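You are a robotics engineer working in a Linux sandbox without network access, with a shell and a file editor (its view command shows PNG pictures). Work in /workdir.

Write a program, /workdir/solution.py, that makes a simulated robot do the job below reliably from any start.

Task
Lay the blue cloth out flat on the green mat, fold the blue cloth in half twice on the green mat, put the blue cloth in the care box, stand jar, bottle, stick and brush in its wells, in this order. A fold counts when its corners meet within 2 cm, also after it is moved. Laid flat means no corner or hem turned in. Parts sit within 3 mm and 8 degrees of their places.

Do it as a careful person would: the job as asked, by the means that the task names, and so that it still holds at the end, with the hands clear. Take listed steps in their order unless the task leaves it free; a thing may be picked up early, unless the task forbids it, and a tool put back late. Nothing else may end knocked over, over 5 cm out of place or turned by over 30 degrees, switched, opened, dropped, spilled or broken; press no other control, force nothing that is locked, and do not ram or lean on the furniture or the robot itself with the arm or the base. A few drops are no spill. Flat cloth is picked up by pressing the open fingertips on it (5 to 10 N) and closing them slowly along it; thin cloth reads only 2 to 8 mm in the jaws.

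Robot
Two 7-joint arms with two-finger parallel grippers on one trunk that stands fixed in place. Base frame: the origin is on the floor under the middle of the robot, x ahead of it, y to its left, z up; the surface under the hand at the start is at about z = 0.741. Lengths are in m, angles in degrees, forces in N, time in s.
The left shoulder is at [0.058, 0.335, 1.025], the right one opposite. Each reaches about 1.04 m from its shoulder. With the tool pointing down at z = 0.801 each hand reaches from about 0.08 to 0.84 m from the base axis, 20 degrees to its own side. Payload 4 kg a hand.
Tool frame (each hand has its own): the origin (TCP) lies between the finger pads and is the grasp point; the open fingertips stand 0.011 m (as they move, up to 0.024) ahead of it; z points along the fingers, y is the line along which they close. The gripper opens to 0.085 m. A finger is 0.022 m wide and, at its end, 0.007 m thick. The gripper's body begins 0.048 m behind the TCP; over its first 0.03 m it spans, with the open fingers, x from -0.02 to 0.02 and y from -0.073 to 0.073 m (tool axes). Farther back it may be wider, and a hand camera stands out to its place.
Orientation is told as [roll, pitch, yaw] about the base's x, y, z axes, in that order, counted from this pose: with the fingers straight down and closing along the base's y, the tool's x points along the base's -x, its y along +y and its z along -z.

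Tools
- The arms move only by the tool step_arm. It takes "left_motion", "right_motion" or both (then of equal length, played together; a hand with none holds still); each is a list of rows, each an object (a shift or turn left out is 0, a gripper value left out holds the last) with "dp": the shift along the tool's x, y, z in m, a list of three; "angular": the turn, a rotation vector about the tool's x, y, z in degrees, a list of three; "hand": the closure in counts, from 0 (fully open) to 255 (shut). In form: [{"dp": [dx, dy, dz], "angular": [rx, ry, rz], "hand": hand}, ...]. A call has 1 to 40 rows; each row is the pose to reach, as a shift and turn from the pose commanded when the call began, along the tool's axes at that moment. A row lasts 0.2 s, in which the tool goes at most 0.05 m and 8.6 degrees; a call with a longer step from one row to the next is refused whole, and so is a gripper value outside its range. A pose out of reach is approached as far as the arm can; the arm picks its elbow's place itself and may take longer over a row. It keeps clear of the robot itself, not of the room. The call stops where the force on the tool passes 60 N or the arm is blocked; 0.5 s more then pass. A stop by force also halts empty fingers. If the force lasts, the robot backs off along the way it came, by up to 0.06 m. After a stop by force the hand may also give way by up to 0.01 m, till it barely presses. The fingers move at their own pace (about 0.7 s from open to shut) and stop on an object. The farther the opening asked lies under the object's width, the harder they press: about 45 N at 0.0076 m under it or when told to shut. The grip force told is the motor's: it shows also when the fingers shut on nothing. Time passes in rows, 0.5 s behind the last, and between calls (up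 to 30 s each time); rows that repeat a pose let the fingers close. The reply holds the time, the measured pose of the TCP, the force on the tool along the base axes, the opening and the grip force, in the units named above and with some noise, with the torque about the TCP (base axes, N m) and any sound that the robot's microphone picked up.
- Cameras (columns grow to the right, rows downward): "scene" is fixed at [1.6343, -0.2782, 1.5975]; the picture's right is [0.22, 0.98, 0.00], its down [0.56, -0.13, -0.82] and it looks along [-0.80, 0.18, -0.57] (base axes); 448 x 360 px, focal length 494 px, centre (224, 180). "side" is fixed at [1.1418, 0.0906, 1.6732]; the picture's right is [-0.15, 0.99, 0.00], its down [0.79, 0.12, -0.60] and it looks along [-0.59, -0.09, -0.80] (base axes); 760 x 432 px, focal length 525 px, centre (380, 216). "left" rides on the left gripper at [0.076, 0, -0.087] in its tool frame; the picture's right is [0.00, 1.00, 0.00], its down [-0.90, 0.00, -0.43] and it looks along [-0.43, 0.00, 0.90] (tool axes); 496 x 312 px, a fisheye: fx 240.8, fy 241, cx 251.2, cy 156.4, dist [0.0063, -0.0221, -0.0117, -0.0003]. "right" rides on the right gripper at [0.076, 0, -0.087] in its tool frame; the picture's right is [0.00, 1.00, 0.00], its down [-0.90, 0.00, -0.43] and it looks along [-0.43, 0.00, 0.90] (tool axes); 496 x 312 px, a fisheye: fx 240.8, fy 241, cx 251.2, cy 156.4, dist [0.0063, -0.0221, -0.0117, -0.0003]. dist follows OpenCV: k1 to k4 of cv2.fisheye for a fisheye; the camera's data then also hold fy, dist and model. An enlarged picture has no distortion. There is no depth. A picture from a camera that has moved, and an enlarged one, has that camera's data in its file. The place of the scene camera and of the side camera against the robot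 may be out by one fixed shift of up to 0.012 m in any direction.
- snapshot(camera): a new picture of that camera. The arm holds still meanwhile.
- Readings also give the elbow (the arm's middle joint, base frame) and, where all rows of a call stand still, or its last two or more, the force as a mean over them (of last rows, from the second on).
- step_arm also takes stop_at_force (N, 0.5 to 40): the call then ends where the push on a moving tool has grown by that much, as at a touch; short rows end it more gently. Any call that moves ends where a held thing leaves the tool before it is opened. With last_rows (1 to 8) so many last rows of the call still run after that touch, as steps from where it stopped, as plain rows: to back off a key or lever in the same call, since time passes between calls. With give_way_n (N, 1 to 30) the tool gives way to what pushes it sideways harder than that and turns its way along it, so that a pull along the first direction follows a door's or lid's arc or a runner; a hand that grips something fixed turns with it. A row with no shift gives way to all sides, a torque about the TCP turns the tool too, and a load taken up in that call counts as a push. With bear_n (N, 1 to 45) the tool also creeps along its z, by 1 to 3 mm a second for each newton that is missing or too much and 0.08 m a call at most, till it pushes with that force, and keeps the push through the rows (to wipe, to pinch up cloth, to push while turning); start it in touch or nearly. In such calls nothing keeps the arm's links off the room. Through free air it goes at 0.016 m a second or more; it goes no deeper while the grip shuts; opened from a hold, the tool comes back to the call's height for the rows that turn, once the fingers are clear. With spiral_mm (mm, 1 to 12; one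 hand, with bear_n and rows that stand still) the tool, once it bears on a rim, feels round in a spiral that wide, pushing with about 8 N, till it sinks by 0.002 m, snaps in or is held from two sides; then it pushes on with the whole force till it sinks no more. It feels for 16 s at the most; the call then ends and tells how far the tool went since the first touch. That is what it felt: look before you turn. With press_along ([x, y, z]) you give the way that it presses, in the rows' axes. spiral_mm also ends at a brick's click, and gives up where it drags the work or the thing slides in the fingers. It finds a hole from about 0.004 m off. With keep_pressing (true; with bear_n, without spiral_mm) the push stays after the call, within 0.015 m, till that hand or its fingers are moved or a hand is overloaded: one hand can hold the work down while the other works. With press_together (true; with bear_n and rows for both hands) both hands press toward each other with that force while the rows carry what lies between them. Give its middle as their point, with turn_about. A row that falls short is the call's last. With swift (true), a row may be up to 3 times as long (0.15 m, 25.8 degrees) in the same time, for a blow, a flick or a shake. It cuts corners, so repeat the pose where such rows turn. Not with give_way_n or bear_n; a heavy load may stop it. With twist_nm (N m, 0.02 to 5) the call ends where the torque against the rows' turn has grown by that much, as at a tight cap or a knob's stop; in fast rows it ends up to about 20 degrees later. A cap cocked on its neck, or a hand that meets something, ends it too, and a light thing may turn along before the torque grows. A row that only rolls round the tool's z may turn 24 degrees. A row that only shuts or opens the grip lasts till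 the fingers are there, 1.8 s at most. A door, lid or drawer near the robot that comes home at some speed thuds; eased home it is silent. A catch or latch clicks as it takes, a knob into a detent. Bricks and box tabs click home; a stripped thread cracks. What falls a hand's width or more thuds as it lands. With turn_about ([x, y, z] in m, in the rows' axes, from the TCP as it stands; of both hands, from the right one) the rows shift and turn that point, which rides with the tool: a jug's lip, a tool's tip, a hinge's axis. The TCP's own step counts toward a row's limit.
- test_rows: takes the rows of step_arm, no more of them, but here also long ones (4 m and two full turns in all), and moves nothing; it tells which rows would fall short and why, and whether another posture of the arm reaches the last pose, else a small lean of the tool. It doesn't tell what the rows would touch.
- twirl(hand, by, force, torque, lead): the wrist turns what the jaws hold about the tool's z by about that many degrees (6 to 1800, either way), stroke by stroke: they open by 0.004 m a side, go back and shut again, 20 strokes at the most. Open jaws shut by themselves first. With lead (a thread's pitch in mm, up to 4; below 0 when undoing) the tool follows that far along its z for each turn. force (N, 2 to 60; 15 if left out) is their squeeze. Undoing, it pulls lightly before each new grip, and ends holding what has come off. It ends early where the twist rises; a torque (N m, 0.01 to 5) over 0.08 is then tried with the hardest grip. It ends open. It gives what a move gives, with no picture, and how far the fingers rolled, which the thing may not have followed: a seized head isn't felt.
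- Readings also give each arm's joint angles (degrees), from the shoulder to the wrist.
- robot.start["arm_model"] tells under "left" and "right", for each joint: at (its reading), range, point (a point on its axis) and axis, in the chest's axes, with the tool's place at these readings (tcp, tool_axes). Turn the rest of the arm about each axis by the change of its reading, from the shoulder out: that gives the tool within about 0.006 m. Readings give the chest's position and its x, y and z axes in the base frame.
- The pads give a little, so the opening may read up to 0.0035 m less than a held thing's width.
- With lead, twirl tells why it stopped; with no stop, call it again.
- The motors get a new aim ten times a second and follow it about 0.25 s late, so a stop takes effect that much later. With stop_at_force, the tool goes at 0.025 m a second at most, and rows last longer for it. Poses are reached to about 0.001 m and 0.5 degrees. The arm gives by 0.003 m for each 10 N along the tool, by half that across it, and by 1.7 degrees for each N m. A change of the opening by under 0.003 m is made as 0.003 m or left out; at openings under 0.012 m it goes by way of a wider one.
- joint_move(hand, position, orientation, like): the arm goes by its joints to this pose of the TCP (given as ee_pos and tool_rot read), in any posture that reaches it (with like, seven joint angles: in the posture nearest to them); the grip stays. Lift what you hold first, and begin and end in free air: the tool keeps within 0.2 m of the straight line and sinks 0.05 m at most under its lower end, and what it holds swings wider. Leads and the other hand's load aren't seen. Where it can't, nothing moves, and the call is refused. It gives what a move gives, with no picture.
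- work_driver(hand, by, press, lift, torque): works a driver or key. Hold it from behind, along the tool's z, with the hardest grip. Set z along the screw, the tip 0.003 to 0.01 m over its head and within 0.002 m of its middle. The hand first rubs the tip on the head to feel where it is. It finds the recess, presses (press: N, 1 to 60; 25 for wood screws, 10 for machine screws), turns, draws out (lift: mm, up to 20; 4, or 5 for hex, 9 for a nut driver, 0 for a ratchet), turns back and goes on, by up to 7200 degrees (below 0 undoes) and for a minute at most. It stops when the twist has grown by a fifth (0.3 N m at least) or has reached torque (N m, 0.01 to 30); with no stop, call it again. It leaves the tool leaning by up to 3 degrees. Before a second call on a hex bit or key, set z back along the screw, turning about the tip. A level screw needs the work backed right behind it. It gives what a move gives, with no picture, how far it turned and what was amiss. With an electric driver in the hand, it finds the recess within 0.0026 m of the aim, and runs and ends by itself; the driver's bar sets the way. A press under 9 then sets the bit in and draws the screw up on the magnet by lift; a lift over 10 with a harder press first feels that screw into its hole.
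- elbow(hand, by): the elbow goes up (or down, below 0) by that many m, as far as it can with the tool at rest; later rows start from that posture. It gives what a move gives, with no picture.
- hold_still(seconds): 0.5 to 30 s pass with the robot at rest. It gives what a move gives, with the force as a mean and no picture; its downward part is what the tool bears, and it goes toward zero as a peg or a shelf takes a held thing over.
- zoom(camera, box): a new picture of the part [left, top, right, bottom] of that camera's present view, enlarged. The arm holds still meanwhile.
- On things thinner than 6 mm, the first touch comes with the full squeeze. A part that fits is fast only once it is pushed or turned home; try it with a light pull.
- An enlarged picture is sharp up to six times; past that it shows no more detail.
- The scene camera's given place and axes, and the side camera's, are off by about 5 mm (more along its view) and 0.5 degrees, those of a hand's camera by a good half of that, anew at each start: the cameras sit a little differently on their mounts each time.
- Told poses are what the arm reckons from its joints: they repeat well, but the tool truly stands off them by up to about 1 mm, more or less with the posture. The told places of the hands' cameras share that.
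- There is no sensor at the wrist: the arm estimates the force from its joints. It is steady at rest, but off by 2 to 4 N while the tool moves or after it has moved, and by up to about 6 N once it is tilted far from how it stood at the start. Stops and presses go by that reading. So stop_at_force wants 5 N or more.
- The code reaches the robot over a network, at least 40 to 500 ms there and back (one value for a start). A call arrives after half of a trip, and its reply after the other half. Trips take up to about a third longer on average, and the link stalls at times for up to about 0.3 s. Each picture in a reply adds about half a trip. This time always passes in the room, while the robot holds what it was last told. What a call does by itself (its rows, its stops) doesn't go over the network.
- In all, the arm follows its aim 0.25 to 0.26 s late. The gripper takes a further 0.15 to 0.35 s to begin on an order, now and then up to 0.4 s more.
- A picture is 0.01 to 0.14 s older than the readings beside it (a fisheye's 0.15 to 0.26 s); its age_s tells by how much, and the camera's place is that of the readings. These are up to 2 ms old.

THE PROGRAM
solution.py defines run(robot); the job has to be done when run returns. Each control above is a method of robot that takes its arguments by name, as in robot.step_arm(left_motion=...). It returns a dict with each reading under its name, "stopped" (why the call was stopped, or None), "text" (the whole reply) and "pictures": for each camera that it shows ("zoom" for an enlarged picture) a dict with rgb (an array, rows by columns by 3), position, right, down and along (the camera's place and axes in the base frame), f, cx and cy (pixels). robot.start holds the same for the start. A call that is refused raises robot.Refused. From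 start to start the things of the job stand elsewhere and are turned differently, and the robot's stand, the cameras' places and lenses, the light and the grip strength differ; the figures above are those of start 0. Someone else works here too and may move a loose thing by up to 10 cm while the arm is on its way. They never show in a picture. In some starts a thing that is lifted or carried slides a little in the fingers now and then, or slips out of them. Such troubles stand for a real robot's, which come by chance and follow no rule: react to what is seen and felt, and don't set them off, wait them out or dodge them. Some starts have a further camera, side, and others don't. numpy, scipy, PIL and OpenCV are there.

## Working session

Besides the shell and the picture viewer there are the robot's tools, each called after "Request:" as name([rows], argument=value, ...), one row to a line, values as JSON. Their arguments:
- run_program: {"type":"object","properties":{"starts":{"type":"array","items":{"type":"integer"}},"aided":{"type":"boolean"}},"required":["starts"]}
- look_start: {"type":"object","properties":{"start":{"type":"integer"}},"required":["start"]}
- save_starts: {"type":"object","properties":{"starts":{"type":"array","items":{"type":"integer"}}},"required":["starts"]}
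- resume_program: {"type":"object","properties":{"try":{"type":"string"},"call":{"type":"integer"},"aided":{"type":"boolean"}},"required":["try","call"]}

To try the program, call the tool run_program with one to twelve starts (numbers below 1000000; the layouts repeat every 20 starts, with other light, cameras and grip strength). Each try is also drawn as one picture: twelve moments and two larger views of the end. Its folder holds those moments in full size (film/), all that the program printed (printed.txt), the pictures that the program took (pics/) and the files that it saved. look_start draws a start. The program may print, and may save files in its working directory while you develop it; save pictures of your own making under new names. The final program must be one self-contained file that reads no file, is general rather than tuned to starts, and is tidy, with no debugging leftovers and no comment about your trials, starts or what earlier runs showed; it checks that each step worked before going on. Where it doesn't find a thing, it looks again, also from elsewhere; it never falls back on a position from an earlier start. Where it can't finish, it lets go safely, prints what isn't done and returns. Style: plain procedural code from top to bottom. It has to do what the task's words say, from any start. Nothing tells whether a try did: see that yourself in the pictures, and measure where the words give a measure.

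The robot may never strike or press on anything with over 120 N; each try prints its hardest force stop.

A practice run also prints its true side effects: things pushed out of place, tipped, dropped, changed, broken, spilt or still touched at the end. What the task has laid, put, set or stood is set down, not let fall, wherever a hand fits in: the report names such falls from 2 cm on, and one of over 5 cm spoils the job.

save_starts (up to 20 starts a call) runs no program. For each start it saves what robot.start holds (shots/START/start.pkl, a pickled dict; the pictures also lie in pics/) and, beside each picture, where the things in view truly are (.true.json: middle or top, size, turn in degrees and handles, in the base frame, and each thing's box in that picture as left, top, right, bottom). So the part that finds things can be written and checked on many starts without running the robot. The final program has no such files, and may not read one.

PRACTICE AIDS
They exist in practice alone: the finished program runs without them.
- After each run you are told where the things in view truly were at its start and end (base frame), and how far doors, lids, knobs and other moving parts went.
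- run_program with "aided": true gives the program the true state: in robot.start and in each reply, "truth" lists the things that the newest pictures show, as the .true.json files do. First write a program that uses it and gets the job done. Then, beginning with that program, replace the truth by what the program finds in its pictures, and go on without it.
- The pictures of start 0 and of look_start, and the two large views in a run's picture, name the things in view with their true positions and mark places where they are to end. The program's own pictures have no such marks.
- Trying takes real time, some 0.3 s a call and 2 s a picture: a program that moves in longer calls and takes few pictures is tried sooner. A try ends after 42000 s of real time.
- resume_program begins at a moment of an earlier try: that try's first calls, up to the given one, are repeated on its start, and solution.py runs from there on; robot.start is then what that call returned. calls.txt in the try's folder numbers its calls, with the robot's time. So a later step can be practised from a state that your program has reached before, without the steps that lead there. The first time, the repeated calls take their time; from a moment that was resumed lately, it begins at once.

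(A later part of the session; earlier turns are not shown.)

```bash
cd /workdir && cat src/e_spread.py src/f_fold.py; cat dev/u3.py; cat dev/wrap.py
```

```text
# ---------------------------------------------------------------- laying the cloth flat

def on_mat(wish, slack):
    """The place nearest to the wished one that lies within so much of the mat's middle."""
    return np.clip(wish, state['mat'] - slack, state['mat'] + slack)


def hem_poses(cloth, hem):
    """Poses that pinch both ends of a hem into a ridge along it, the left hand at its start; None if out of reach."""
    line = 90 + wrap(angle(hem[0] - hem[-1]) - 90)
    poses = {}
    for hand, end in zip(HANDS, hem[[0, -1]]):
        heading = line - 90 + 90 * SIGN[hand]
        if abs(heading - bearing(hand, end)) > 150:
            heading -= 180 * SIGN[hand]
        nearer = end[0] < hem[[0, -1], 0].mean() - 0.08
        poses[hand] = corner_pose(hand, cloth, end, heading, 20 * nearer)
    return poses if apart(poses) and norm(hem[0] - hem[-1]) > HEM - 0.06 else None


def other_end(cloth, tip, side):
    """The corner at the end of the hem that trails from the holding hand on that side of the cloth."""
    outline, turn = cloth['outline'], turning(cloth['outline'], 5)
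    length = norm(outline - tip)
    misfit = np.maximum((HEM - 0.06 - length) / 0.12, (length - HEM - 0.01) / 0.04).clip(0)
    aside = side * wrap(angle((outline - tip).T) - angle(cloth['middle'] - tip))
    return outline[np.argmax(np.minimum(turn, 90 + turn / 10) / 85 - misfit + np.minimum(aside, 40) / 50)]


def haul(cloth, hem):
    """Drag the cloth toward the middle of the mat by the nearer end of a hem."""
    corner = min(hem[[0, -1]], key=lambda end: norm(end - state['mat']))
    hand, other = HANDS if cloth['middle'][1] > 0 else HANDS[::-1]
    travel({other: rest_pose(other)})
    if not pinch({hand: corner_pose(hand, cloth, corner)}):
        return False
    goal = on_mat(corner + state['mat'] - cloth['middle'], 0.1)
    go(hand, reaching(hand, above(goal, 0.025), pose(hand)[3]), speed=0.12)
    state['cloth'] = cloth['middle'] + (goal - corner) / 2
    return True


def draw_out(cloth, first, second):
    """Draw one end of a hem across the mat with the right hand, then take its other end with the left one."""
    travel({LEFT: rest_pose(LEFT)})
    if not pinch({RIGHT: corner_pose(RIGHT, cloth, first)}):
        return False
    target = state['mat'] + [0.03, -0.15]
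    goal = second + along(target - second) * min(norm(target - second), HEM + 0.12)
    turn = np.clip(wrap(angle(second - goal) - angle(second - first)), -45, 45)
    go(RIGHT, reaching(RIGHT, above(goal, 0.025), bearing(RIGHT, goal) + turn), speed=0.12)
    side = np.sign(wrap(angle(second - first) - angle(cloth['middle'] - first)))
    state['cloth'] = goal + 0.19 * along(second - goal)
    cloth = look_at_cloth(LEFT)
    q = corner_pose(LEFT, cloth, other_end(cloth, goal, side))
    return holding(RIGHT) and apart({LEFT: q, RIGHT: pose(RIGHT)}) and pinch({LEFT: q})


def shake_out(cloth, hem):
    """Hang the cloth from both ends of a hem and lay it down away from the robot."""
    ends = min((hem[[0, -1]], hem[[-1, 0]]), key=lambda pair: sum(
        norm(end - shoulder(hand)[:2]) ** 4 for hand, end in zip(HANDS, pair)))
    poses = {hand: corner_pose(hand, cloth, end) for hand, end in zip(HANDS, ends)}
    together = apart(poses) and norm(cloth['middle'] - state['mat']) < 0.17
    if not (pinch(poses) if together else draw_out(cloth, ends[1], ends[0])):
        return False
    hold, spot = grasp(), on_mat([0.58, 0], 0.025)
    length, foot = HEM - 0.035, spot - [HEM / 2, 0]
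    state['cloth'] = spot
    return (swing(hold, [np.clip(hold['middle'][0], spot[0] - 0.05, spot[0] + 0.1), spot[1]], 0.22, 90)
            and tauten(hold, HEM - 0.04)
            and carry(hold, (hold['middle'], length + 0.06, 0), (foot - [0.07, 0], length + 0.03, 0), settle=3)
            and lay(hold, foot, unit(0), length, 0.015))


def stroke_out(hold):
    """Free the held hem: tip the hands so that only their near fingers bear on it, open them and draw it out."""
    middle, tip = hold['middle'] + [0.012, 0], 14
    carry(hold, (middle, 0.005, (-12, 0)), (middle, 0.004, (tip, 0)), speed=0.05)
    press(HANDS, 5)
    widths = np.r_[np.linspace(0.013, 0.05, 6), [0.05] * 7]
    rise = np.r_[0, widths[:-1]] / 2 * np.sin(np.radians(tip))
    drawn = np.interp(range(len(widths)), [5, 11], [0, 1])
    knead(widths, {hand: np.c_[-0.04 * drawn, 0.003 * SIGN[hand] * drawn, rise] for hand in HANDS}, 5)


def lay_flat(poses):
    """Hang the cloth from a hem, lay it down toward the robot and stroke that hem out."""
    if not pinch(poses):
        return False
    hold, spot = grasp(), on_mat([0.58, 0], 0.025)
    length, foot = HEM - 0.045, spot + [HEM / 2 + 0.015, 0]
    state['cloth'] = spot
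    if not (swing(hold, spot, 0.22, 90) and tauten(hold, HEM - 0.028)
            and carry(hold, (spot + [0.1, 0], length + 0.045, 0), (foot + [0.06, 0], length + 0.025, 0), settle=3)
            and lay(hold, foot, unit(180), length, 0.022, lean=-12)):
        return False
    peek('laid', above(hold['middle']), 0.2, 'side')
    stroke_out(hold)
    return True


def roughness(cloth):
    """How far the cloth is from lying as a flat square; up to 1 it does."""
    _, sides, gaps, strays = flaws(cloth)
    return max(gaps.max() / 0.0115, strays.max() / 0.0075, (1 - sides.min() / sides.max()) / 0.052)


def spread_cloth():
    """Hang the cloth from its best hem and lay it down, again and again till it lies flat on the mat."""
    misses = 0
    for attempt in range(DEV['passes']):
        cloth = look_at_cloth()
        peek('cloth', cloth)
        if roughness(cloth) <= 1 + 0.04 * attempt and np.abs(cloth['outline'] - state['mat']).max() < state['mat size']:
            return cloth
        near = norm(cloth['middle'] - state['mat']) < 0.17
        choices = [(score, hem, hem_poses(cloth, hem) if near else None) for score, hem in hems(cloth)[:5]]
        choices.sort(key=lambda choice: -choice[0] - 0.2 * bool(choice[2]))
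        score, hem, poses = choices[misses // 2 % len(choices)]
        peek('say', 'hem', score, bool(poses), angle(hem[0] - hem[-1]), misses)
        if misses % 2 and not near:
            worked = haul(cloth, hem)
        elif poses and not misses % 2:
            worked = lay_flat(poses)
        else:
            worked = shake_out(cloth, hem)
        let_go()
        misses = 0 if worked else misses + 1
    raise Trouble('the cloth could not be laid flat')

# ---------------------------------------------------------------- folding

def facing(cloth):
    """The cloth's corners: near right, far right, far left, near left."""
    corners = quadrangle(cloth)[0]
    return np.roll(corners, -np.argmin(corners.sum(1)), 0)


def slip_off():
    """Open the leaning fingers a little and draw them off the crease toward the robot."""
    set_grip(HANDS, 0.022)
    move({hand: [reaching(hand, pose(hand)[:3] + shift, pose(hand)[3], pose(hand)[4:] * share)
                 for shift, share in (([-0.035, 0, 0.02], 1), ([-0.04, 0, 0.08], 0.5))] for hand in HANDS}, speed=0.1)


def fold_once(cloth):
    """Lift the flat cloth by its middle line and lay it down double, with the crease toward the robot."""
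    corners = facing(cloth)
    ends = {LEFT: corners[2:].mean(0), RIGHT: corners[:2].mean(0)}
    line = angle(ends[LEFT] - ends[RIGHT])
    if not pinch({hand: touch_pose(hand, ends[hand] + 0.002 * unit(line - 90) - SIGN[hand] * 0.017 * unit(line),
                                   line - 90 + 90 * SIGN[hand]) for hand in HANDS}):
        return False
    hold = grasp()
    half = np.mean([norm(corners[1] - corners[0]), norm(corners[2] - corners[3])]) / 2
    spot = on_mat([0.58, -0.08], [0.11, 0.035])
    foot, length = spot + [half / 2, 0], half - PINCH / 2
    state['cloth'] = spot
    if not (carry(hold, (hold['middle'], length + 0.03, 0)) and swing(hold, foot + [0.03, 0], length + 0.025, 90)
            and lay(hold, foot, unit(180), length, 0.015, lean=32)):
        return False
    slip_off()
    return True


def fold_twice(cloth):
    """Lift the doubled cloth by both ends of its short middle line and lay it down in four layers."""
    corners = facing(cloth)
    line = angle(corners[2] - corners[1] + corners[3] - corners[0]) - 90
    out, aside = unit(line), DEV['offset'] * unit(line + 90)
    crease, hem = corners[[0, 3]].mean(0) + aside, corners[1:3].mean(0) + aside
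    travel({RIGHT: rest_pose(RIGHT)})
    if not nip(LEFT, crease, out, DEV['depth'], line + 90):
        return False
    go(LEFT, shifted(pose(LEFT), 0, 0, 0.008), np.r_[above(pose(LEFT), 0.015), pose(LEFT)[3], 35 * out], speed=0.05)
    peek('nipped', above(hem), 0.14)
    if not nip(RIGHT, hem, -out, DEV['depth'], line + 90):
        return False
    hold = grasp()
    hold['seats'][LEFT][2] = -35
    half = np.mean([norm(corners[2] - corners[1]), norm(corners[3] - corners[0])]) / 2
    spot = on_mat([0.57, -0.08], 0.11)
    foot, length = spot + [half / 2, 0], half - 0.005
    state['cloth'] = spot
    if not carry(hold, (hold['middle'], 0.05, 0), speed=0.08):
        return False
    peek('say', 'lifted', *[(reading(hand, 'grip_width'), reading(hand, 'grip_force')) for hand in HANDS])
    peek('lifted', above(hem, 0.03), 0.12)
    if not (carry(hold, (hold['middle'], length + 0.035, 0), speed=0.1)
            and swing(hold, foot + [0.03, 0], length + 0.03, 90)):
        return False
    peek('hang', above(foot, 0.1), 0.13)
    for hand in HANDS:
        hold['seats'][hand][2] = -SIGN[hand] * 22
    if not (carry(hold, (foot + [0.025, 0], length + 0.02, 0)) and lay(hold, foot, unit(180), length, 0.018, lean=30)):
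        return False
    peek('laid', above(spot), 0.13)
    slip_off()
    return True


def stow_cloth(cloth):
    """Take the folded cloth by the middle of its last crease and lay it in the box."""
    corners = facing(cloth)
    crease = corners[[0, 3]].mean(0)
    inward = along(corners[1:3].mean(0) - crease)
    length = norm(corners[1:3].mean(0) - crease) - 0.04
    if not nip(RIGHT, crease, inward, 0.04, angle(inward) - 90):
        return False
    hold = grasp([RIGHT], angle(inward) + 90)
    start, (middle, out) = hold['middle'], compartment()
    if not (carry(hold, (start + 0.015 * inward, 0.06, 0), (start + 0.06 * inward, 0.12, 0),
                  (start + 0.09 * inward, 0.18, 0), speed=0.1)
            and swing(hold, middle + (length - 0.04) * out, 0.185, angle(out) + 90)):
        return False
    peek('say', 'stow', reading(RIGHT, 'grip_width'))
    peek('hang', above(hold['middle'], 0.12), 0.14)
    note_wells(snapshot(RIGHT), middle - 0.14 * out, 0.2)
    middle, out = compartment()
    hold['line'] = angle(out) + 90
    profile = ((length, 0.18), (length - 0.005, length + 0.02), (length - 0.025, length - 0.012),
               (0.4 * length, 0.55 * length), (0.015, 0.03), (0, 0.004))
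    carry(hold, *[(middle + (back - 0.04) * out, BOX_FLOOR + z, 0) for back, z in profile], speed=0.08)
    widths = np.r_[np.linspace(0.013, 0.032, 4), 0.032, 0.032]
    step({RIGHT: [shifted(pose(RIGHT), *(-0.4 * w * out)) for w in np.r_[0, widths[:-1]]]}, {RIGHT: widths})
    lift([RIGHT], 0.08)
    state['cloth'] = middle
    return True
def guarded(f,*a):
    try: return f(*a)
    except Exception as e:
        import traceback; print(f.__name__,state['now']['time'],traceback.format_exc()[-250:] if not isinstance(e,Trouble) else e); return None
def cloth_part(out):
    state['cloth']=cloth_in(state['robot'].start['pictures']['scene'],state['mat'],0.6)['middle']
    c=spread_cloth(); out.append((state['now']['time'],cloth_truth()))
    ok=fold_once(c); let_go(); c=look_at_cloth(None,0.21); peek('cloth',c); out.append((ok,cloth_truth()))
    if not ok: return
    ok=fold_twice(c); let_go(); c=look_at_cloth(None,0.15); peek('cloth',c); out.append((ok,cloth_truth())); peek('quarter',above(state['cloth']),0.13)
    if not ok: return
    survey_box()
    ok=stow_cloth(c); let_go(); c=look_at_cloth(None,0.16); peek('cloth',c); out.append((ok,cloth_truth()))
    return ok
def run(robot):
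    begin(Logged(robot)); k=which(); DEV.update(passes=6,offset=(0.004,0.008)[k%2],depth=(0.028,0.036)[k//2%2]); out=[]
    survey_mat()
    ok=guarded(cloth_part,out); print(out)
    if 'wells' not in state: guarded(let_go); guarded(survey_box)
    for name in THINGS: guarded(stand_in_well,name)
    travel({hand: rest_pose(hand) for hand in HANDS})
    print(state['done'],state['now']['time'])

# ---- practice only
import pickle, sys
LOG=[]; DEV={}
def peek(what,*a):
    if isinstance(what,dict):
        extra={k:v for k,v in what.items() if 'reach' in k or 'sound' in k}
        if (what['stopped'] or extra) and 'as much as was asked' not in str(what['stopped']): print('  !',what['time'],DEV['who'],str(what['stopped'])[:70],str(list(extra.values()))[:130] if extra else '')
    elif what=='say': open('notes.txt','a').write(' '.join(str(np.round(x,4).tolist() if isinstance(x,(np.ndarray,float)) else x) for x in (state['now']['time'],*a))+'\n')
    elif what=='cloth':
        C,S,G,D=flaws(a[0]); mm=lambda v:np.round(v*1000).astype(int).tolist(); peek('say','cloth',cloth_truth(),'sides',mm(S),'gaps',mm(G),'strays',mm(D))
    elif what=='score': pass
    elif what=='data': LOG.append((a[0],a[1],DEV.get('truth'))); pickle.dump(LOG,open('log.pkl','wb'))
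    else:
        P=np.array(a[0],float); rad=a[1] if len(a)>1 else 0.2; cam=a[2] if len(a)>2 else 'scene'
        pic=DEV['pics'].get(cam)
        if pic is None: return
        DEV['tag']=what
        if cam in HANDS: call('zoom',camera=cam,box=[170,120,330,280]); return
        uv=project(pic,P); r=pic['f']*rad/np.linalg.norm(P-pic['position']); H,Wd=pic['rgb'].shape[:2]
        try: call('zoom',camera=cam,box=[int(max(0,uv[0]-r)),int(max(0,uv[1]-r)),int(min(Wd,uv[0]+r)),int(min(H,uv[1]+r))])
        except Exception as e: print('peek',e)
def truth(name): return next((t for t in DEV.get('truth') or [] if t['name']==name),None)
def cloth_truth():
    c=truth('blue cloth')
    if c is None: return None
    C=np.array(c['own_corners']); return (c['lies_open'],np.round(np.linalg.norm(C[:,None]-C[None],axis=2)[np.triu_indices(4,1)]*1000).astype(int).tolist())
class Logged:
    def __init__(s,r):
        s.r=r; s.start=r.start; s.Refused=r.Refused; DEV['truth']=r.start.get('truth'); DEV['pics']=dict(r.start.get('pictures',{})); DEV['n']=0
    def __getattr__(s,name):
        def f(**kw):
            fr=sys._getframe(1); names=[]
            while fr and len(names)<8: names.append(fr.f_code.co_name); fr=fr.f_back
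            names=[n for n in names if not n.startswith('<') and n not in('call','step','move','go','travel','snapshot','close_up','peek')]
            DEV['who']='/'.join(names[:2][::-1]); r=getattr(s.r,name)(**kw); DEV['n']+=1
            if 'truth' in r: DEV['truth']=r['truth']
            if 'right_elbow' in r:
                open('steps.txt','a').write(f"{DEV['n']} {r['time']} {name} {DEV['who']} L{r['left_ee_pos']} {r['left_grip_width']} R{r['right_ee_pos']} {r['right_grip_width']} e{r['right_elbow'][1]} {str(r['stopped'])[:50]}\n")
                if state['mat'].any(): DEV['wall']=min(DEV.get('wall',(9,)),(round(float(r['right_elbow'][1]-state['mat'][1]+0.56),3),r['time']))
            if name in('zoom','snapshot'):
                cam=kw['camera']; p=dict(r['pictures']['zoom' if name=='zoom' else cam]); p['rgb']=cv2.imencode('.png',p['rgb'])[1]; p['cam']=cam; p['n']=DEV['n']; p['time']=state['now']['time']
                if cam in HANDS: p['tcp'],p['axes']=tool(cam); p['mount']=state['mount'][cam]; p['width']=reading(cam,'grip_width')
                p['state']=pickle.loads(pickle.dumps({k:v for k,v in state.items() if k not in('robot','now','lens')}))
                LOG.append((DEV.pop('tag',DEV['who']),p,DEV['truth'])); pickle.dump(LOG,open('log.pkl','wb'))
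            return r
        return f
KEYS=[[0.467, 0.278, 1.041], [0.477, 0.406, 1.067], [0.489, 0.237, 0.984], [0.462, 0.286, 1.09], [0.493, 0.228, 1.039], [0.547, 0.306, 0.994], [0.501, 0.209, 1.016], [0.52, 0.35, 1.004], [0.512, 0.181, 1.014], [0.507, 0.195, 1.042], [0.529, 0.225, 0.989], [0.485, 0.245, 1.075], [0.51, 0.323, 1.014], [0.515, 0.334, 1.037], [0.503, 0.205, 1.018], [0.516, 0.357, 1.005], [0.508, 0.367, 1.079], [0.535, 0.528, 0.997], [0.49, 0.235, 1.067], [0.436, 0.324, 1.084]]
def which(): return int(np.argmin(np.linalg.norm(np.array(KEYS)-state['robot'].start['left_ee_pos'],axis=1)))
NAMES={'jar':'polish jar','bottle':'dip bottle','stick':'rouge stick','brush':'dusting brush'}
def off_truth(name,q):
    t=truth(NAMES[name]); return None if t is None else (np.round((np.array(t['centre'][:2])-q[:2])*1000).astype(int).tolist(),t['foot_top_z'][0],t['tilt'])
def well_error(name):
    t=truth('care box')
    return None if t is None else np.round((state['wells'][name]-t['top'][:2]-[-0.14,dict(jar=.07,bottle=.0116,stick=-.0382,brush=-.0828)[name]])*1000,1).tolist()
```

```bash
cd /workdir && cat src/g_discs.py src/h_box.py
```

```text
# ---------------------------------------------------------------- seeing the things and their wells

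# Each thing from its foot up: the height at which a band ends, its radius and the colours that it may show.
THINGS = {'jar': ((0.033, 0.0215, 'cream navy'), (0.045, 0.0215, 'black')),
          'bottle': ((0.044, 0.015, 'amber tan cream'), (0.057, 0.0135, 'amber'), (0.074, 0.009, 'black')),
          'stick': ((0.04, 0.0125, 'cream'), (0.058, 0.012, 'red')),
          'brush': ((0.043, 0.01, 'tan'), (0.052, 0.0085, ''), (0.073, 0.009, 'bristle'))}
# The tints of each colour, from shaded to lit.
SHADES = {'black': ((0.05, 0.06, 3.3), (-0.01, -0.03, 5.0)), 'navy': ((-0.3, -0.4, 3.4), (-0.25, -0.3, 4.3)),
          'cream': ((0.12, 0.36, 4.4), (0.1, 0.28, 5.6)), 'amber': ((0.95, 0.95, 3.6), (1.1, 1.25, 4.5)),
          'red': ((1.65, 0.45, 3.6), (1.15, 0.18, 4.8)), 'tan': ((0.62, 0.88, 4.0), (0.45, 0.7, 5.25)),
          'bristle': ((0.3, 0.4, 3.5), (0.22, 0.26, 4.55)), 'wood': ((0.42, 0.45, 4.3), (0.42, 0.39, 5.2))}
WELLS = {'jar': 0.022, 'bottle': 0.016, 'stick': 0.0135, 'brush': 0.011}       # radii
WELL_TOP, WELL_FLOOR, BOX_FLOOR, BOX_WALL = 0.027, 0.009, 0.006, 0.03          # heights above the table
CELL = 0.00125                                                                 # of the plan views for these


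def width_of(name):
    return 2 * THINGS[name][0][1]


def height_of(name):
    return THINGS[name][-1][0]


def tints(rgb):
    """Red over green and green over blue, both doubled, and the brightness, all as logarithms."""
    r, g, b = np.moveaxis(np.log(rgb + 8), -1, 0)
    return np.stack([2 * (r - g), 2 * (g - b), g], -1)


def likeness(image, names):
    """How near each cell of an image of tints comes to one of these colours, from 0 to 1."""
    best = 0
    for name in names.split():
        shaded, lit = np.array(SHADES[name], np.float32)
        share = np.clip((image[..., 2:] - shaded[2]) / (lit[2] - shaded[2]), 0, 1)
        slack = 0.09 + 0.08 * norm(shaded[:2])
        best = np.maximum(best, np.exp(-0.5 * (norm(image - shaded - share * (lit - shaded)) / slack) ** 2))
    return best


def band_maps(view, name):
    """For each band of a thing, numbered from 1, how surely each cell of the view shows it."""
    image = cv2.GaussianBlur(tints(view), (0, 0), 0.7)
    rival, unseen = likeness(image, 'wood') + 0.03, ndimage.binary_dilation(view.min(-1) == 0, iterations=2)
    fits = {k: likeness(image, band[2]) for k, band in enumerate(THINGS[name], 1) if band[2]}
    return {k: np.where(unseen, np.float32(0.3), fit / (fit + rival)) for k, fit in fits.items()}


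def fall_on(eye, rays, z):
    return eye[:2] + rays[..., :2] * ((z - eye[2]) / rays[..., 2:])


def sketch(eye, name, middle, axis, origin, size):
    """The bands of a thing, numbered from 1, as they fall on the table when seen from the eye."""
    across = along(np.cross(axis, [0.01, 0, 1]))
    circle = unit(np.arange(0, 360, 22.5)).T @ [across, np.cross(axis, across)]
    ends = np.r_[0, [band[0] for band in THINGS[name]]] - height_of(name) / 2
    labels = np.zeros((size, size), np.uint8)
    for k in sorted(range(len(ends) - 1), key=lambda k: -norm(middle + axis * ends[k] - eye)):
        points = np.vstack([middle + axis * end + THINGS[name][k][1] * circle for end in ends[k:k + 2]])
        cells = (fall_on(eye, points - eye, state['table']) - origin) / CELL
        cv2.fillConvexPoly(labels, cv2.convexHull(np.round(cells[:, ::-1]).astype(np.int32)), k + 1)
    return labels


def agreement(maps, labels, play):
    """For each small shift of a sketch, how well each band's colour fills it and keeps within it."""
    x, y, columns, rows = cv2.boundingRect(cv2.dilate(labels[play:-play, play:-play], np.ones((7, 7))))
    labels = labels[y + play:y + play + rows, x + play:x + play + columns]
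    total, weights = 0, 1e-6
    for k, fit in maps.items():
        inner = (labels == k).astype(np.float32)
        outer = cv2.dilate(inner, np.ones((7, 7))) * (labels == 0)
        if inner.sum() > 20:
            pattern = inner / inner.sum() - (1 if k == max(maps) else 0.6) * outer / max(outer.sum(), 1)
            merit = cv2.matchTemplate(fit[y:y + rows + 2 * play, x:x + columns + 2 * play], pattern, cv2.TM_CCORR)
            total = total + np.sqrt(inner.sum()) * np.log(np.maximum(merit, 0) + 0.1)
            weights += np.sqrt(inner.sum())
    return np.exp(total / weights) - 0.1


def on_table(place):
    ahead, aside = place - state['mat']
    return -0.212 < ahead < 0.38 and abs(aside) < 0.505


def could_be_thing(eye, ray):
    """Whether the ray passes low over the table, and not into an empty well."""
    low, rim, high = (fall_on(eye, ray, state['table'] + z) for z in (0, WELL_TOP, 0.07))
    return (on_table(low) or on_table(high)) and all(
        norm(rim - place) > WELLS[name] for name, place in state['wells'].items() if name not in state['done'])


def find_thing(pic, name, centre, half):
    """The best fit of this thing to the picture: its merit, its middle, and its direction if it lies, else None."""
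    eye, reach, play = pic['position'], 90, 8
    places = grid(centre, half + reach * CELL, CELL)
    maps = band_maps(plan(pic, places), name)
    size = min(THINGS[name][-1][1], 0.014) / CELL
    blobs = cv2.GaussianBlur(maps[len(THINGS[name])], (0, 0), 0.6 * size)
    blobs -= cv2.GaussianBlur(blobs, (0, 0), 2 * size)
    peaks = np.argwhere((blobs > 0.15) & (blobs == ndimage.maximum_filter(blobs, 21)))
    peaks = [peak for peak in map(tuple, peaks) if np.abs(places[peak] - centre).max() < half - CELL
             and could_be_thing(eye, above(places[peak]) - eye)]
    peaks = sorted(peaks, key=lambda peak: -blobs[peak])[:6]
    best = (0, None, None)
    for turn in (None, *range(0, 360, 10)):
        axis = np.array([0, 0, 1.0] if turn is None else [*unit(turn), 0])
        head = axis * (height_of(name) / 2 - 0.006)
        for row, column in peaks if best[0] < 0.55 or best[2] is not None else []:
            ray = above(places[row, column]) - eye
            z = ground(fall_on(eye, ray, state['table'] + WELL_TOP)) + (height_of(name) if turn is None else width_of(name)) / 2
            middle = above(fall_on(eye, ray, state['table'] + z + head[2]) - head[:2], z)
            labels = sketch(eye, name, middle, axis, places[row - reach, column - reach], 2 * reach + 1)
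            window = np.s_[row - reach:row + reach + 1, column - reach:column + reach + 1]
            merit = agreement({k: fit[window] for k, fit in maps.items()}, labels, play)
            shift = (np.array(np.unravel_index(merit.argmax(), merit.shape)) - play) * CELL
            place = middle[:2] + shift * (eye[2] - middle[2]) / (eye[2] - state['table'])
            if merit.max() > best[0] and on_table(place + head[:2]) and on_table(place - head[:2]):
                best = (merit.max(), place, turn)
    return best


def ring(image, radius, count=12):
    """For each cell of a plan view, the values at so many points on a circle round it."""
    return np.array([cv2.warpAffine(image, np.array([[1, 0, -dy], [0, 1, -dx]]), image.shape[1::-1])
                     for dx, dy in unit(np.arange(count) * 360 / count).T * radius / CELL])


def find_well(pic, name, centre, half):
    """Where the picture shows this thing's empty well; None if nowhere."""
    places = grid(centre, half, CELL)
    image = cv2.GaussianBlur(tints(plan(pic, places, WELL_TOP)), (0, 0), 0.5)
    inner, outer = ring(image, WELLS[name] - 0.0015), ring(image, WELLS[name] + 0.0015)
    score = np.sort(np.minimum(outer - inner, 0.5)[..., 2], 0)[1:9].mean(0)
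    for band in (inner, outer):
        score -= np.maximum(norm(band.mean(0)[..., :2] - [0.12, 0.29]) - 0.25, 0)
    peek('score', score.max())
    return places[np.unravel_index(score.argmax(), score.shape)] if score.max() >= 0.25 else None


def rim_rays(pic, centre, radius, height):
    """Rays to the points at which the picture shows the edge of the disc that lies about there."""
    outward = unit(np.arange(0, 360, 7.5)).T
    radii = radius + np.linspace(-0.003, 0.003, 41)
    strips = plan(pic, centre + outward[:, None] * radii[:, None], height)
    slope = norm(ndimage.gaussian_filter(strips, (0.7, 3, 0), order=(0, 1, 0), mode=('wrap', 'nearest', 'nearest')))
    weight = np.maximum(slope - 0.6 * slope.max(1, keepdims=True), 1e-9)
    edge = centre + outward * (weight @ radii / weight.sum(1))[:, None]
    return np.array([above(point, height) for point in edge]) - pic['position']


def centred(pic, centre, radius, height):
    """The exact middle of the disc that lies about there."""
    for _ in range(2):
        points = fall_on(pic['position'], rim_rays(pic, centre, radius, height), state['table'] + height)
        centre = least_squares(lambda x: norm(points - x[:2]) - x[2], [*centre, radius], loss='cauchy',
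                               f_scale=0.0003, x_scale=0.001).x[:2]
    return centre

# ---------------------------------------------------------------- the box

def look_round(hint, attempt):
    """Picture of a part of the table, and its middle: first the one round the hint, then others, then all askew."""
    patches = [state['mat'] + [ahead, aside] for ahead in (-0.04, 0.2) for aside in (-0.33, 0, 0.33)]
    patch = sorted(patches, key=lambda place: norm(place - hint))[attempt % len(patches)]
    hand, other = HANDS if patch[1] > state['mat'][1] - 0.1 else HANDS[::-1]
    heading = bearing(hand, patch) + SIGN[hand] * 50 * (attempt // len(patches))
    travel({hand: look_pose(hand, above(patch), 0.42, heading), other: rest_pose(other)}, settle=1)
    return close_up(hand, above(patch), 0.27), patch


def note_wells(pic, centre, half):
    """Take down where the picture shows the wells, if it shows their whole row."""
    wells = {name: find_well(pic, name, centre, half) for name in WELLS}
    if any(place is None for place in wells.values()):
        return False
    gaps = np.diff(list(wells.values()), axis=0)
    if np.abs(norm(gaps) - 0.05).max() > 0.015 or norm(gaps.sum(0)) < 0.99 * norm(gaps).sum():
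        return False
    state['wells'] = wells
    return True


def compartment():
    """The middle of the cloth's compartment, and the direction in which it lies from the wells."""
    first, last = state['wells']['jar'], state['wells']['brush']
    row = along(first - last)
    return (first + last) / 2 + 0.006 * row - 0.14 * square_to(row), -square_to(row)


def ground(place):
    """Height of what a thing would rest on at this place: the table, the wells' block or the stowed cloth."""
    middle, out = compartment()
    ahead, aside = (place - middle) @ out, (place - middle) @ square_to(out)
    if abs(aside) > 0.107 or not -0.18 < ahead < 0.107:
        return 0.0
    return WELL_TOP if ahead < -0.103 else BOX_FLOOR + 0.008


def refine_mount(views):
    """Correct the right camera's mount and the table's height till the wells of all these views coincide."""
    seen = []
    for pic in views:
        for k, (name, place) in enumerate(state['wells'].items()):
            place = find_well(pic, name, place, 0.03)
            if place is not None:
                place = centred(pic, place, WELLS[name], WELL_TOP)
                seen.append((pic, k, WELLS[name], rim_rays(pic, place, WELLS[name], WELL_TOP)))
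    if len(seen) < 9:
        return False
    spread = np.r_[[0.002] * 3, [0.004] * 3, 0.002, 0.0003]

    def misfit(x):
        parts = [x[:8] / spread]
        for pic, k, radius, rays in seen:
            rays = Rotation.from_rotvec(pic['axes'] @ x[3:6]).apply(rays)
            points = fall_on(pic['position'] + pic['axes'] @ x[:3], rays, state['table'] + WELL_TOP + x[6])
            parts.append(0.4 * np.arcsinh((norm(points - x[8 + 2 * k:10 + 2 * k]) - radius - x[7]) / 0.0002))
        return np.concatenate(parts)

    x = least_squares(misfit, np.r_[np.zeros(8), np.ravel(list(state['wells'].values()))], x_scale=0.001).x
    peek('say', 'refined', len(seen), x[:8], float(np.median(np.abs(misfit(x)))), x[8:] - np.tile(state['mat'], 4))
    state['mount'][RIGHT] = state['mount'][RIGHT] + x[:6]
    state['table'] += x[6]
    state['wells'] = dict(zip(WELLS, x[8:].reshape(-1, 2)))
    return True


def survey_box():
    """Find the box and look at its wells from three sides."""
    for attempt in range(12):
        if note_wells(*look_round(state['mat'] - [0, 0.3], attempt), 0.25):
            middle, views = state['wells']['bottle'], []
            for heading in (90, 10, -70):
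                travel({RIGHT: reaching(RIGHT, above(middle, 0.085), heading)}, grip={RIGHT: FULL}, settle=2, height=0.085)
                views.append(close_up(RIGHT, above(middle, WELL_TOP), 0.3))
            if any(note_wells(pic, middle, 0.2) for pic in views) and refine_mount(views):
                return
    raise Trouble('the box was not found')
```

```bash
cd /workdir && cat src/i_things.py
```

```text
# ---------------------------------------------------------------- standing the things in their wells

HOLD = 0.031            # fingertips above the foot of a standing thing
LEEWAY = 0.018          # opening beyond a thing's width
SLANT = 55              # lean of the hand that takes a lying thing to set it up
LOW = 0.016             # its fingertips from that thing's foot


def relay():
    """The place on the mat where things pass from hand to hand."""
    return on_mat([0.49, state['mat'][1] - 0.02], 0.15)


def note_things(pic, centre, half):
    """Take down where the picture shows the things that are not in their wells yet; tells which it shows."""
    fits = {name: find_thing(pic, name, centre, half) for name in THINGS if name not in state['done']}
    found = {name: (place, turn) for name, (merit, place, turn) in fits.items()
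             if merit > (0.47 if name in state['things'] else 0.38)
             and not any(other > merit and norm(there - place) < 0.02 for other, there, _ in fits.values())}
    peek('say', 'fits', *[(name, round(float(m), 2), turn, off_truth(name, p)) for name, (m, p, turn) in fits.items() if m > 0.3])
    state['things'].update(found)
    return found


def room(name, places, heading, extent):
    """The least gap between the other things and an oblong of this extent at any of these places."""
    axes = np.array([unit(heading), unit(heading + 90)])
    return min([norm(np.maximum(np.abs((there - np.atleast_2d(places)) @ axes.T) - extent, 0)).min()
                - (width_of(other) if turn is None else height_of(other)) / 2
                for other, (there, turn) in state['things'].items() if other != name] + [0.02])


def hold_pose(hand, name, place, heading, lean=0, foot=0.0):
    """Pose that holds the thing standing at this place."""
    q = make_pose(hand, above(place, foot + HOLD + 0.012), heading, lean * unit(heading))
    return backed(q, tips_ahead(width_of(name)) - TIP - 0.012)


def roomy_pose(hand, name, place):
    """The hold on a standing thing that also reaches the relay place and leaves the fingers most room, if any."""
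    best, choice = -np.inf, None
    for heading in bearing(hand, place) + np.arange(-90, 91, 10):
        leans = [lean for lean in sorted(range(-39, 40, 3), key=abs)
                 if all(within_reach(hand, hold_pose(hand, name, p, heading, lean)) for p in (place, relay()))]
        if leans:
            merit = room(name, place, heading, [0.014, (width_of(name) + LEEWAY) / 2 + 0.02])
            merit -= 0.0005 * abs(leans[0]) + 0.00002 * abs(heading - bearing(hand, place))
            if merit > best:
                best, choice = merit, hold_pose(hand, name, place, heading, leans[0], ground(place))
    return choice


def has(hand, name):
    return abs(reading(hand, 'grip_width') - width_of(name)) < 0.005


def take(hand, name, q):
    """Come down round the thing and shut the fingers on it; tells whether they have it."""
    lying = state['things'][name][1] is not None
    go(hand, raised(hand, q, width_of(name) + 0.01 if lying else height_of(name) - HOLD + 0.01), speed=0.1)
    if not go(hand, q, speed=0.05, stop_at_force=8):
        if not lying or pose(hand)[2] > q[2] + 0.016:
            return False
        go(hand, shifted(pose(hand), 0, 0, 0.004), speed=0.05)
    set_grip([hand], 0)
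    peek('say', 'take', hand, name, reading(hand, 'grip_width'), pose(hand)[2] - q[2], off_truth(name, q))
    return has(hand, name)


def release(hand, name):
    set_grip([hand], width_of(name) + 0.01)
    go(hand, backed(pose(hand), 0.065), speed=0.12)


def bring(hand, name, goal):
    """Carry the thing low to a pose, round the other things or else over them; tells whether it is still held."""
    start, lying = pose(hand), state['things'][name][1] is not None
    extent = [0.055, 0.055] if lying else [width_of(name) / 2, width_of(name) / 2 + 0.016]
    vias = [start[:2] + far * unit(way) for far in (0.002, 0.05, 0.1, 0.2) for way in range(0, 360, 15)]
    vias = [via for via in vias if on_table(via) and 0.005 < room(
        name, np.vstack([np.linspace(start[:2], via, 20), np.linspace(via, goal[:2], 40)]), start[3], extent)]
    via = min(vias, key=lambda via: norm(via - start[:2]) + norm(goal[:2] - via), default=start[:2])
    boxed = any(ground(place) for place in np.linspace(start[:2], via, 5)) or ground(goal[:2])
    up = shifted(start, 0, 0, (0.095 if not vias else BOX_WALL + 0.016 if boxed else 0.02) - ground(start[:2]))
    go(hand, up, np.r_[via, up[2:]], np.r_[goal[:2], max(goal[2], up[2]), goal[3:]], goal, speed=0.15, settle=1)
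    return has(hand, name)


def set_down(hand, name, q):
    if bring(hand, name, shifted(q, 0, 0, 0.014)):
        go(hand, shifted(q, 0, 0, -0.002), speed=0.015, stop_at_force=6)


def pass_on(hand, name):
    """Stand the thing on the relay place."""
    q = pose(hand)
    set_down(hand, name, hold_pose(hand, name, relay(), q[3], q[4:] @ unit(q[3]), 0.001))


def turn_round(hand, name):
    """Lay the lying thing on the relay place, square to the right arm."""
    q, out = pose(hand), bearing(hand, relay())
    heading = out + wrap(2 * (bearing(RIGHT, relay()) + 90 - out)) / 2
    lean = (q[4:] @ unit(q[3])) * unit(heading)
    set_down(hand, name, make_pose(hand, above(relay(), 0.003 + 0.0002 * norm(lean)), heading, lean))


def set_upright(hand, name):
    """Swing the lying thing up by a right angle and stand it on the mat."""
    q = pose(hand)
    end = np.r_[above(q, LOW), q[3], (SLANT - 90) * unit(q[3])]
    go(hand, shifted(q, 0, 0, 0.025), shifted(end, 0, 0, 0.025), shifted(end, 0, 0, 0.012), speed=0.1)
    if has(hand, name):
        go(hand, shifted(end, 0, 0, -0.008), speed=0.012, stop_at_force=5)


def seat(name):
    """Feel the held thing down into its well; tells whether it went in."""
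    q = hold_pose(RIGHT, name, state['wells'][name], pose(RIGHT)[3], foot=WELL_FLOOR)
    depth = WELL_TOP - WELL_FLOOR
    if not go(RIGHT, shifted(q, 0, 0, depth + 0.018), speed=0.1, settle=2):
        return False
    go(RIGHT, shifted(q, 0, 0, depth + 0.012), speed=0.03, settle=1)
    peek('say', 'aim', name, pose(RIGHT)[:2] - q[:2], off_truth(name, q), well_error(name))
    go(RIGHT, shifted(q, 0, 0, -0.002), speed=0.012, stop_at_force=6)
    peek('say', 'down', pose(RIGHT)[:3] - q[:3], reading(RIGHT, 'contact_force'))
    if has(RIGHT, name) and pose(RIGHT)[2] > q[2] + depth - 0.007:
        step({RIGHT: [pose(RIGHT)] * 2}, bear_n=8, spiral_mm=3)
        peek('say', 'spiral', pose(RIGHT)[:3] - q[:3], state['now']['stopped'])
    return has(RIGHT, name) and pose(RIGHT)[2] < q[2] + depth - 0.007


def look_at_well(name):
    """From beside the well, take down where it is now; tells by how much it has moved, or None if it is not seen."""
    well = state['wells'][name]
    for radius, half in ((0.05, 0.03), (0.3, 0.15)):
        pic = close_up(RIGHT, above(well, WELL_TOP), radius)
        place = find_well(pic, name, well, half)
        if place is not None:
            shift = centred(pic, place, WELLS[name], WELL_TOP) - well
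            state['wells'] = {other: there + shift for other, there in state['wells'].items()}
            state['things'].update({other: (state['wells'][other], None) for other in state['done']})
            peek('say', 'well', radius, shift)
            return norm(shift)
    return None


def put_in_well(hand, name):
    """Centre the held thing by a second, crosswise grip, bring it beside its well, look, and put it in."""
    out, height = compartment()[1], BOX_WALL + 0.016
    q = make_pose(hand, [*state['things'][name][0], pose(hand)[2]], angle(out) + 90)
    set_grip([hand], width_of(name) + 0.01)
    go(hand, q, spin=80, speed=0.1, settle=1)
    set_grip([hand], 0)
    if not has(hand, name):
        return
    raise_elbows([hand])
    beside = 0.065 * out - 0.01 * square_to(out)
    for _ in range(3):
        if not bring(hand, name, hold_pose(hand, name, state['wells'][name] + beside, q[3], foot=height)):
            return
        moved = look_at_well(name)
        if moved is None:
            break
        if moved < 0.02:
            if seat(name) or not has(hand, name):
                return
            go(hand, *[hold_pose(hand, name, place, q[3], foot=height)
                       for place in (pose(hand), state['wells'][name] + beside)], speed=0.08)
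            break
    pass_on(hand, name)


def in_well(name):
    """Whether the right hand, from over the well, sees the thing's top right above it."""
    well, (top, radius, _) = state['wells'][name], THINGS[name][-1]
    travel({RIGHT: hold_pose(RIGHT, name, well, pose(RIGHT)[3], foot=0.085)}, {RIGHT: 0.06}, settle=1, height=0.11)
    pic = close_up(RIGHT, above(well, 0.05), 0.06)
    place = centred(pic, well, radius, WELL_FLOOR + top)
    fill = band_maps(plan(pic, grid(well, 0.6 * radius, CELL), WELL_FLOOR + top), name)[len(THINGS[name])].mean()
    peek('say', 'in well', name, fill, place - well, off_truth(name, well))
    return fill > 0.5 and norm(place - well) < 0.005


def next_move(name):
    """The hand that is to take the thing, its pose (None if it cannot reach) and what it is to do with it."""
    place, turn = state['things'][name]
    hand = RIGHT if place[1] < relay()[1] + 0.06 else LEFT
    if turn is None:
        q = hold_pose(RIGHT, name, place, 0, foot=ground(place))
        if room(name, place, 0, [0.05, 0.05]) > 0.01 and within_reach(RIGHT, shifted(q, 0, 0, 0.1)):
            return RIGHT, q, put_in_well
        return hand, roomy_pose(hand, name, place), pass_on
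    foot, out = place - unit(turn) * height_of(name) / 2, bearing(hand, place)
    q = make_pose(RIGHT, above(foot + LOW * unit(turn), PAD), turn + 180, -SLANT * unit(turn))
    if norm(place - relay()) < 0.08 and abs(abs(q[3] - bearing(RIGHT, place)) - 90) < 25 and within_reach(RIGHT, q):
        return RIGHT, q, set_upright
    tip = above(foot + 0.026 * unit(turn), max(ground(place) - 0.006, 0.003))
    return hand, reaching(hand, tip, out + wrap(2 * (turn - out)) / 2), turn_round


def reach_over(name):
    """Bring an open hand over the thing, searching for it if need be; tells the next move, or None."""
    hint, searches = state['things'].get(name, [state['mat'] + [0, 0.3]])[0], 0
    for _ in range(20):
        if name not in state['things']:
            note_things(*look_round(hint, searches), 0.25)
            searches += 1
            continue
        place, turn = state['things'][name]
        hand, q, action = next_move(name)
        if q is None:
            return None
        hover = raised(hand, q, 0.075) if turn is None else reaching(hand, above(place, 0.11), q[3])
        other = LEFT if hand == RIGHT else RIGHT
        opening = width_of(name) + LEEWAY + (0 if turn is None else 0.006)
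        travel({hand: hover, other: rest_pose(other)}, grip={hand: opening}, settle=2, height=0.13)
        pic = close_up(hand, above(place, 0.03), 0.3)
        if name not in note_things(pic, place, 0.16):
            del state['things'][name]
            continue
        seen, lying = state['things'][name]
        if lying is None:
            top, radius, _ = THINGS[name][-1]
            state['things'][name] = centred(pic, seen, radius, ground(seen) + top), None
        plan_now = next_move(name)
        if norm(seen - place) < 0.015 and plan_now[::2] == (hand, action) and plan_now[1] is not None:
            raise_elbows([hand])
            return plan_now
    return None


def stand_in_well(name):
    """Work the thing, wherever and however it lies, into the right hand and from there into its well."""
    for _ in range(14):
        found = reach_over(name)
        if found is None:
            break
        hand, q, action = found
        if take(hand, name, q):
            action(hand, name)
        release(hand, name)
        state['things'][name] = backed(pose(hand), -0.065)[:2], None
        if action == put_in_well and norm(pose(hand)[:2] - state['wells'][name]) < 0.08 and in_well(name):
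            state['things'][name] = state['wells'][name], None
            state['done'].append(name)
            return
    raise Trouble(f'the {name} could not be stood in its well')
```

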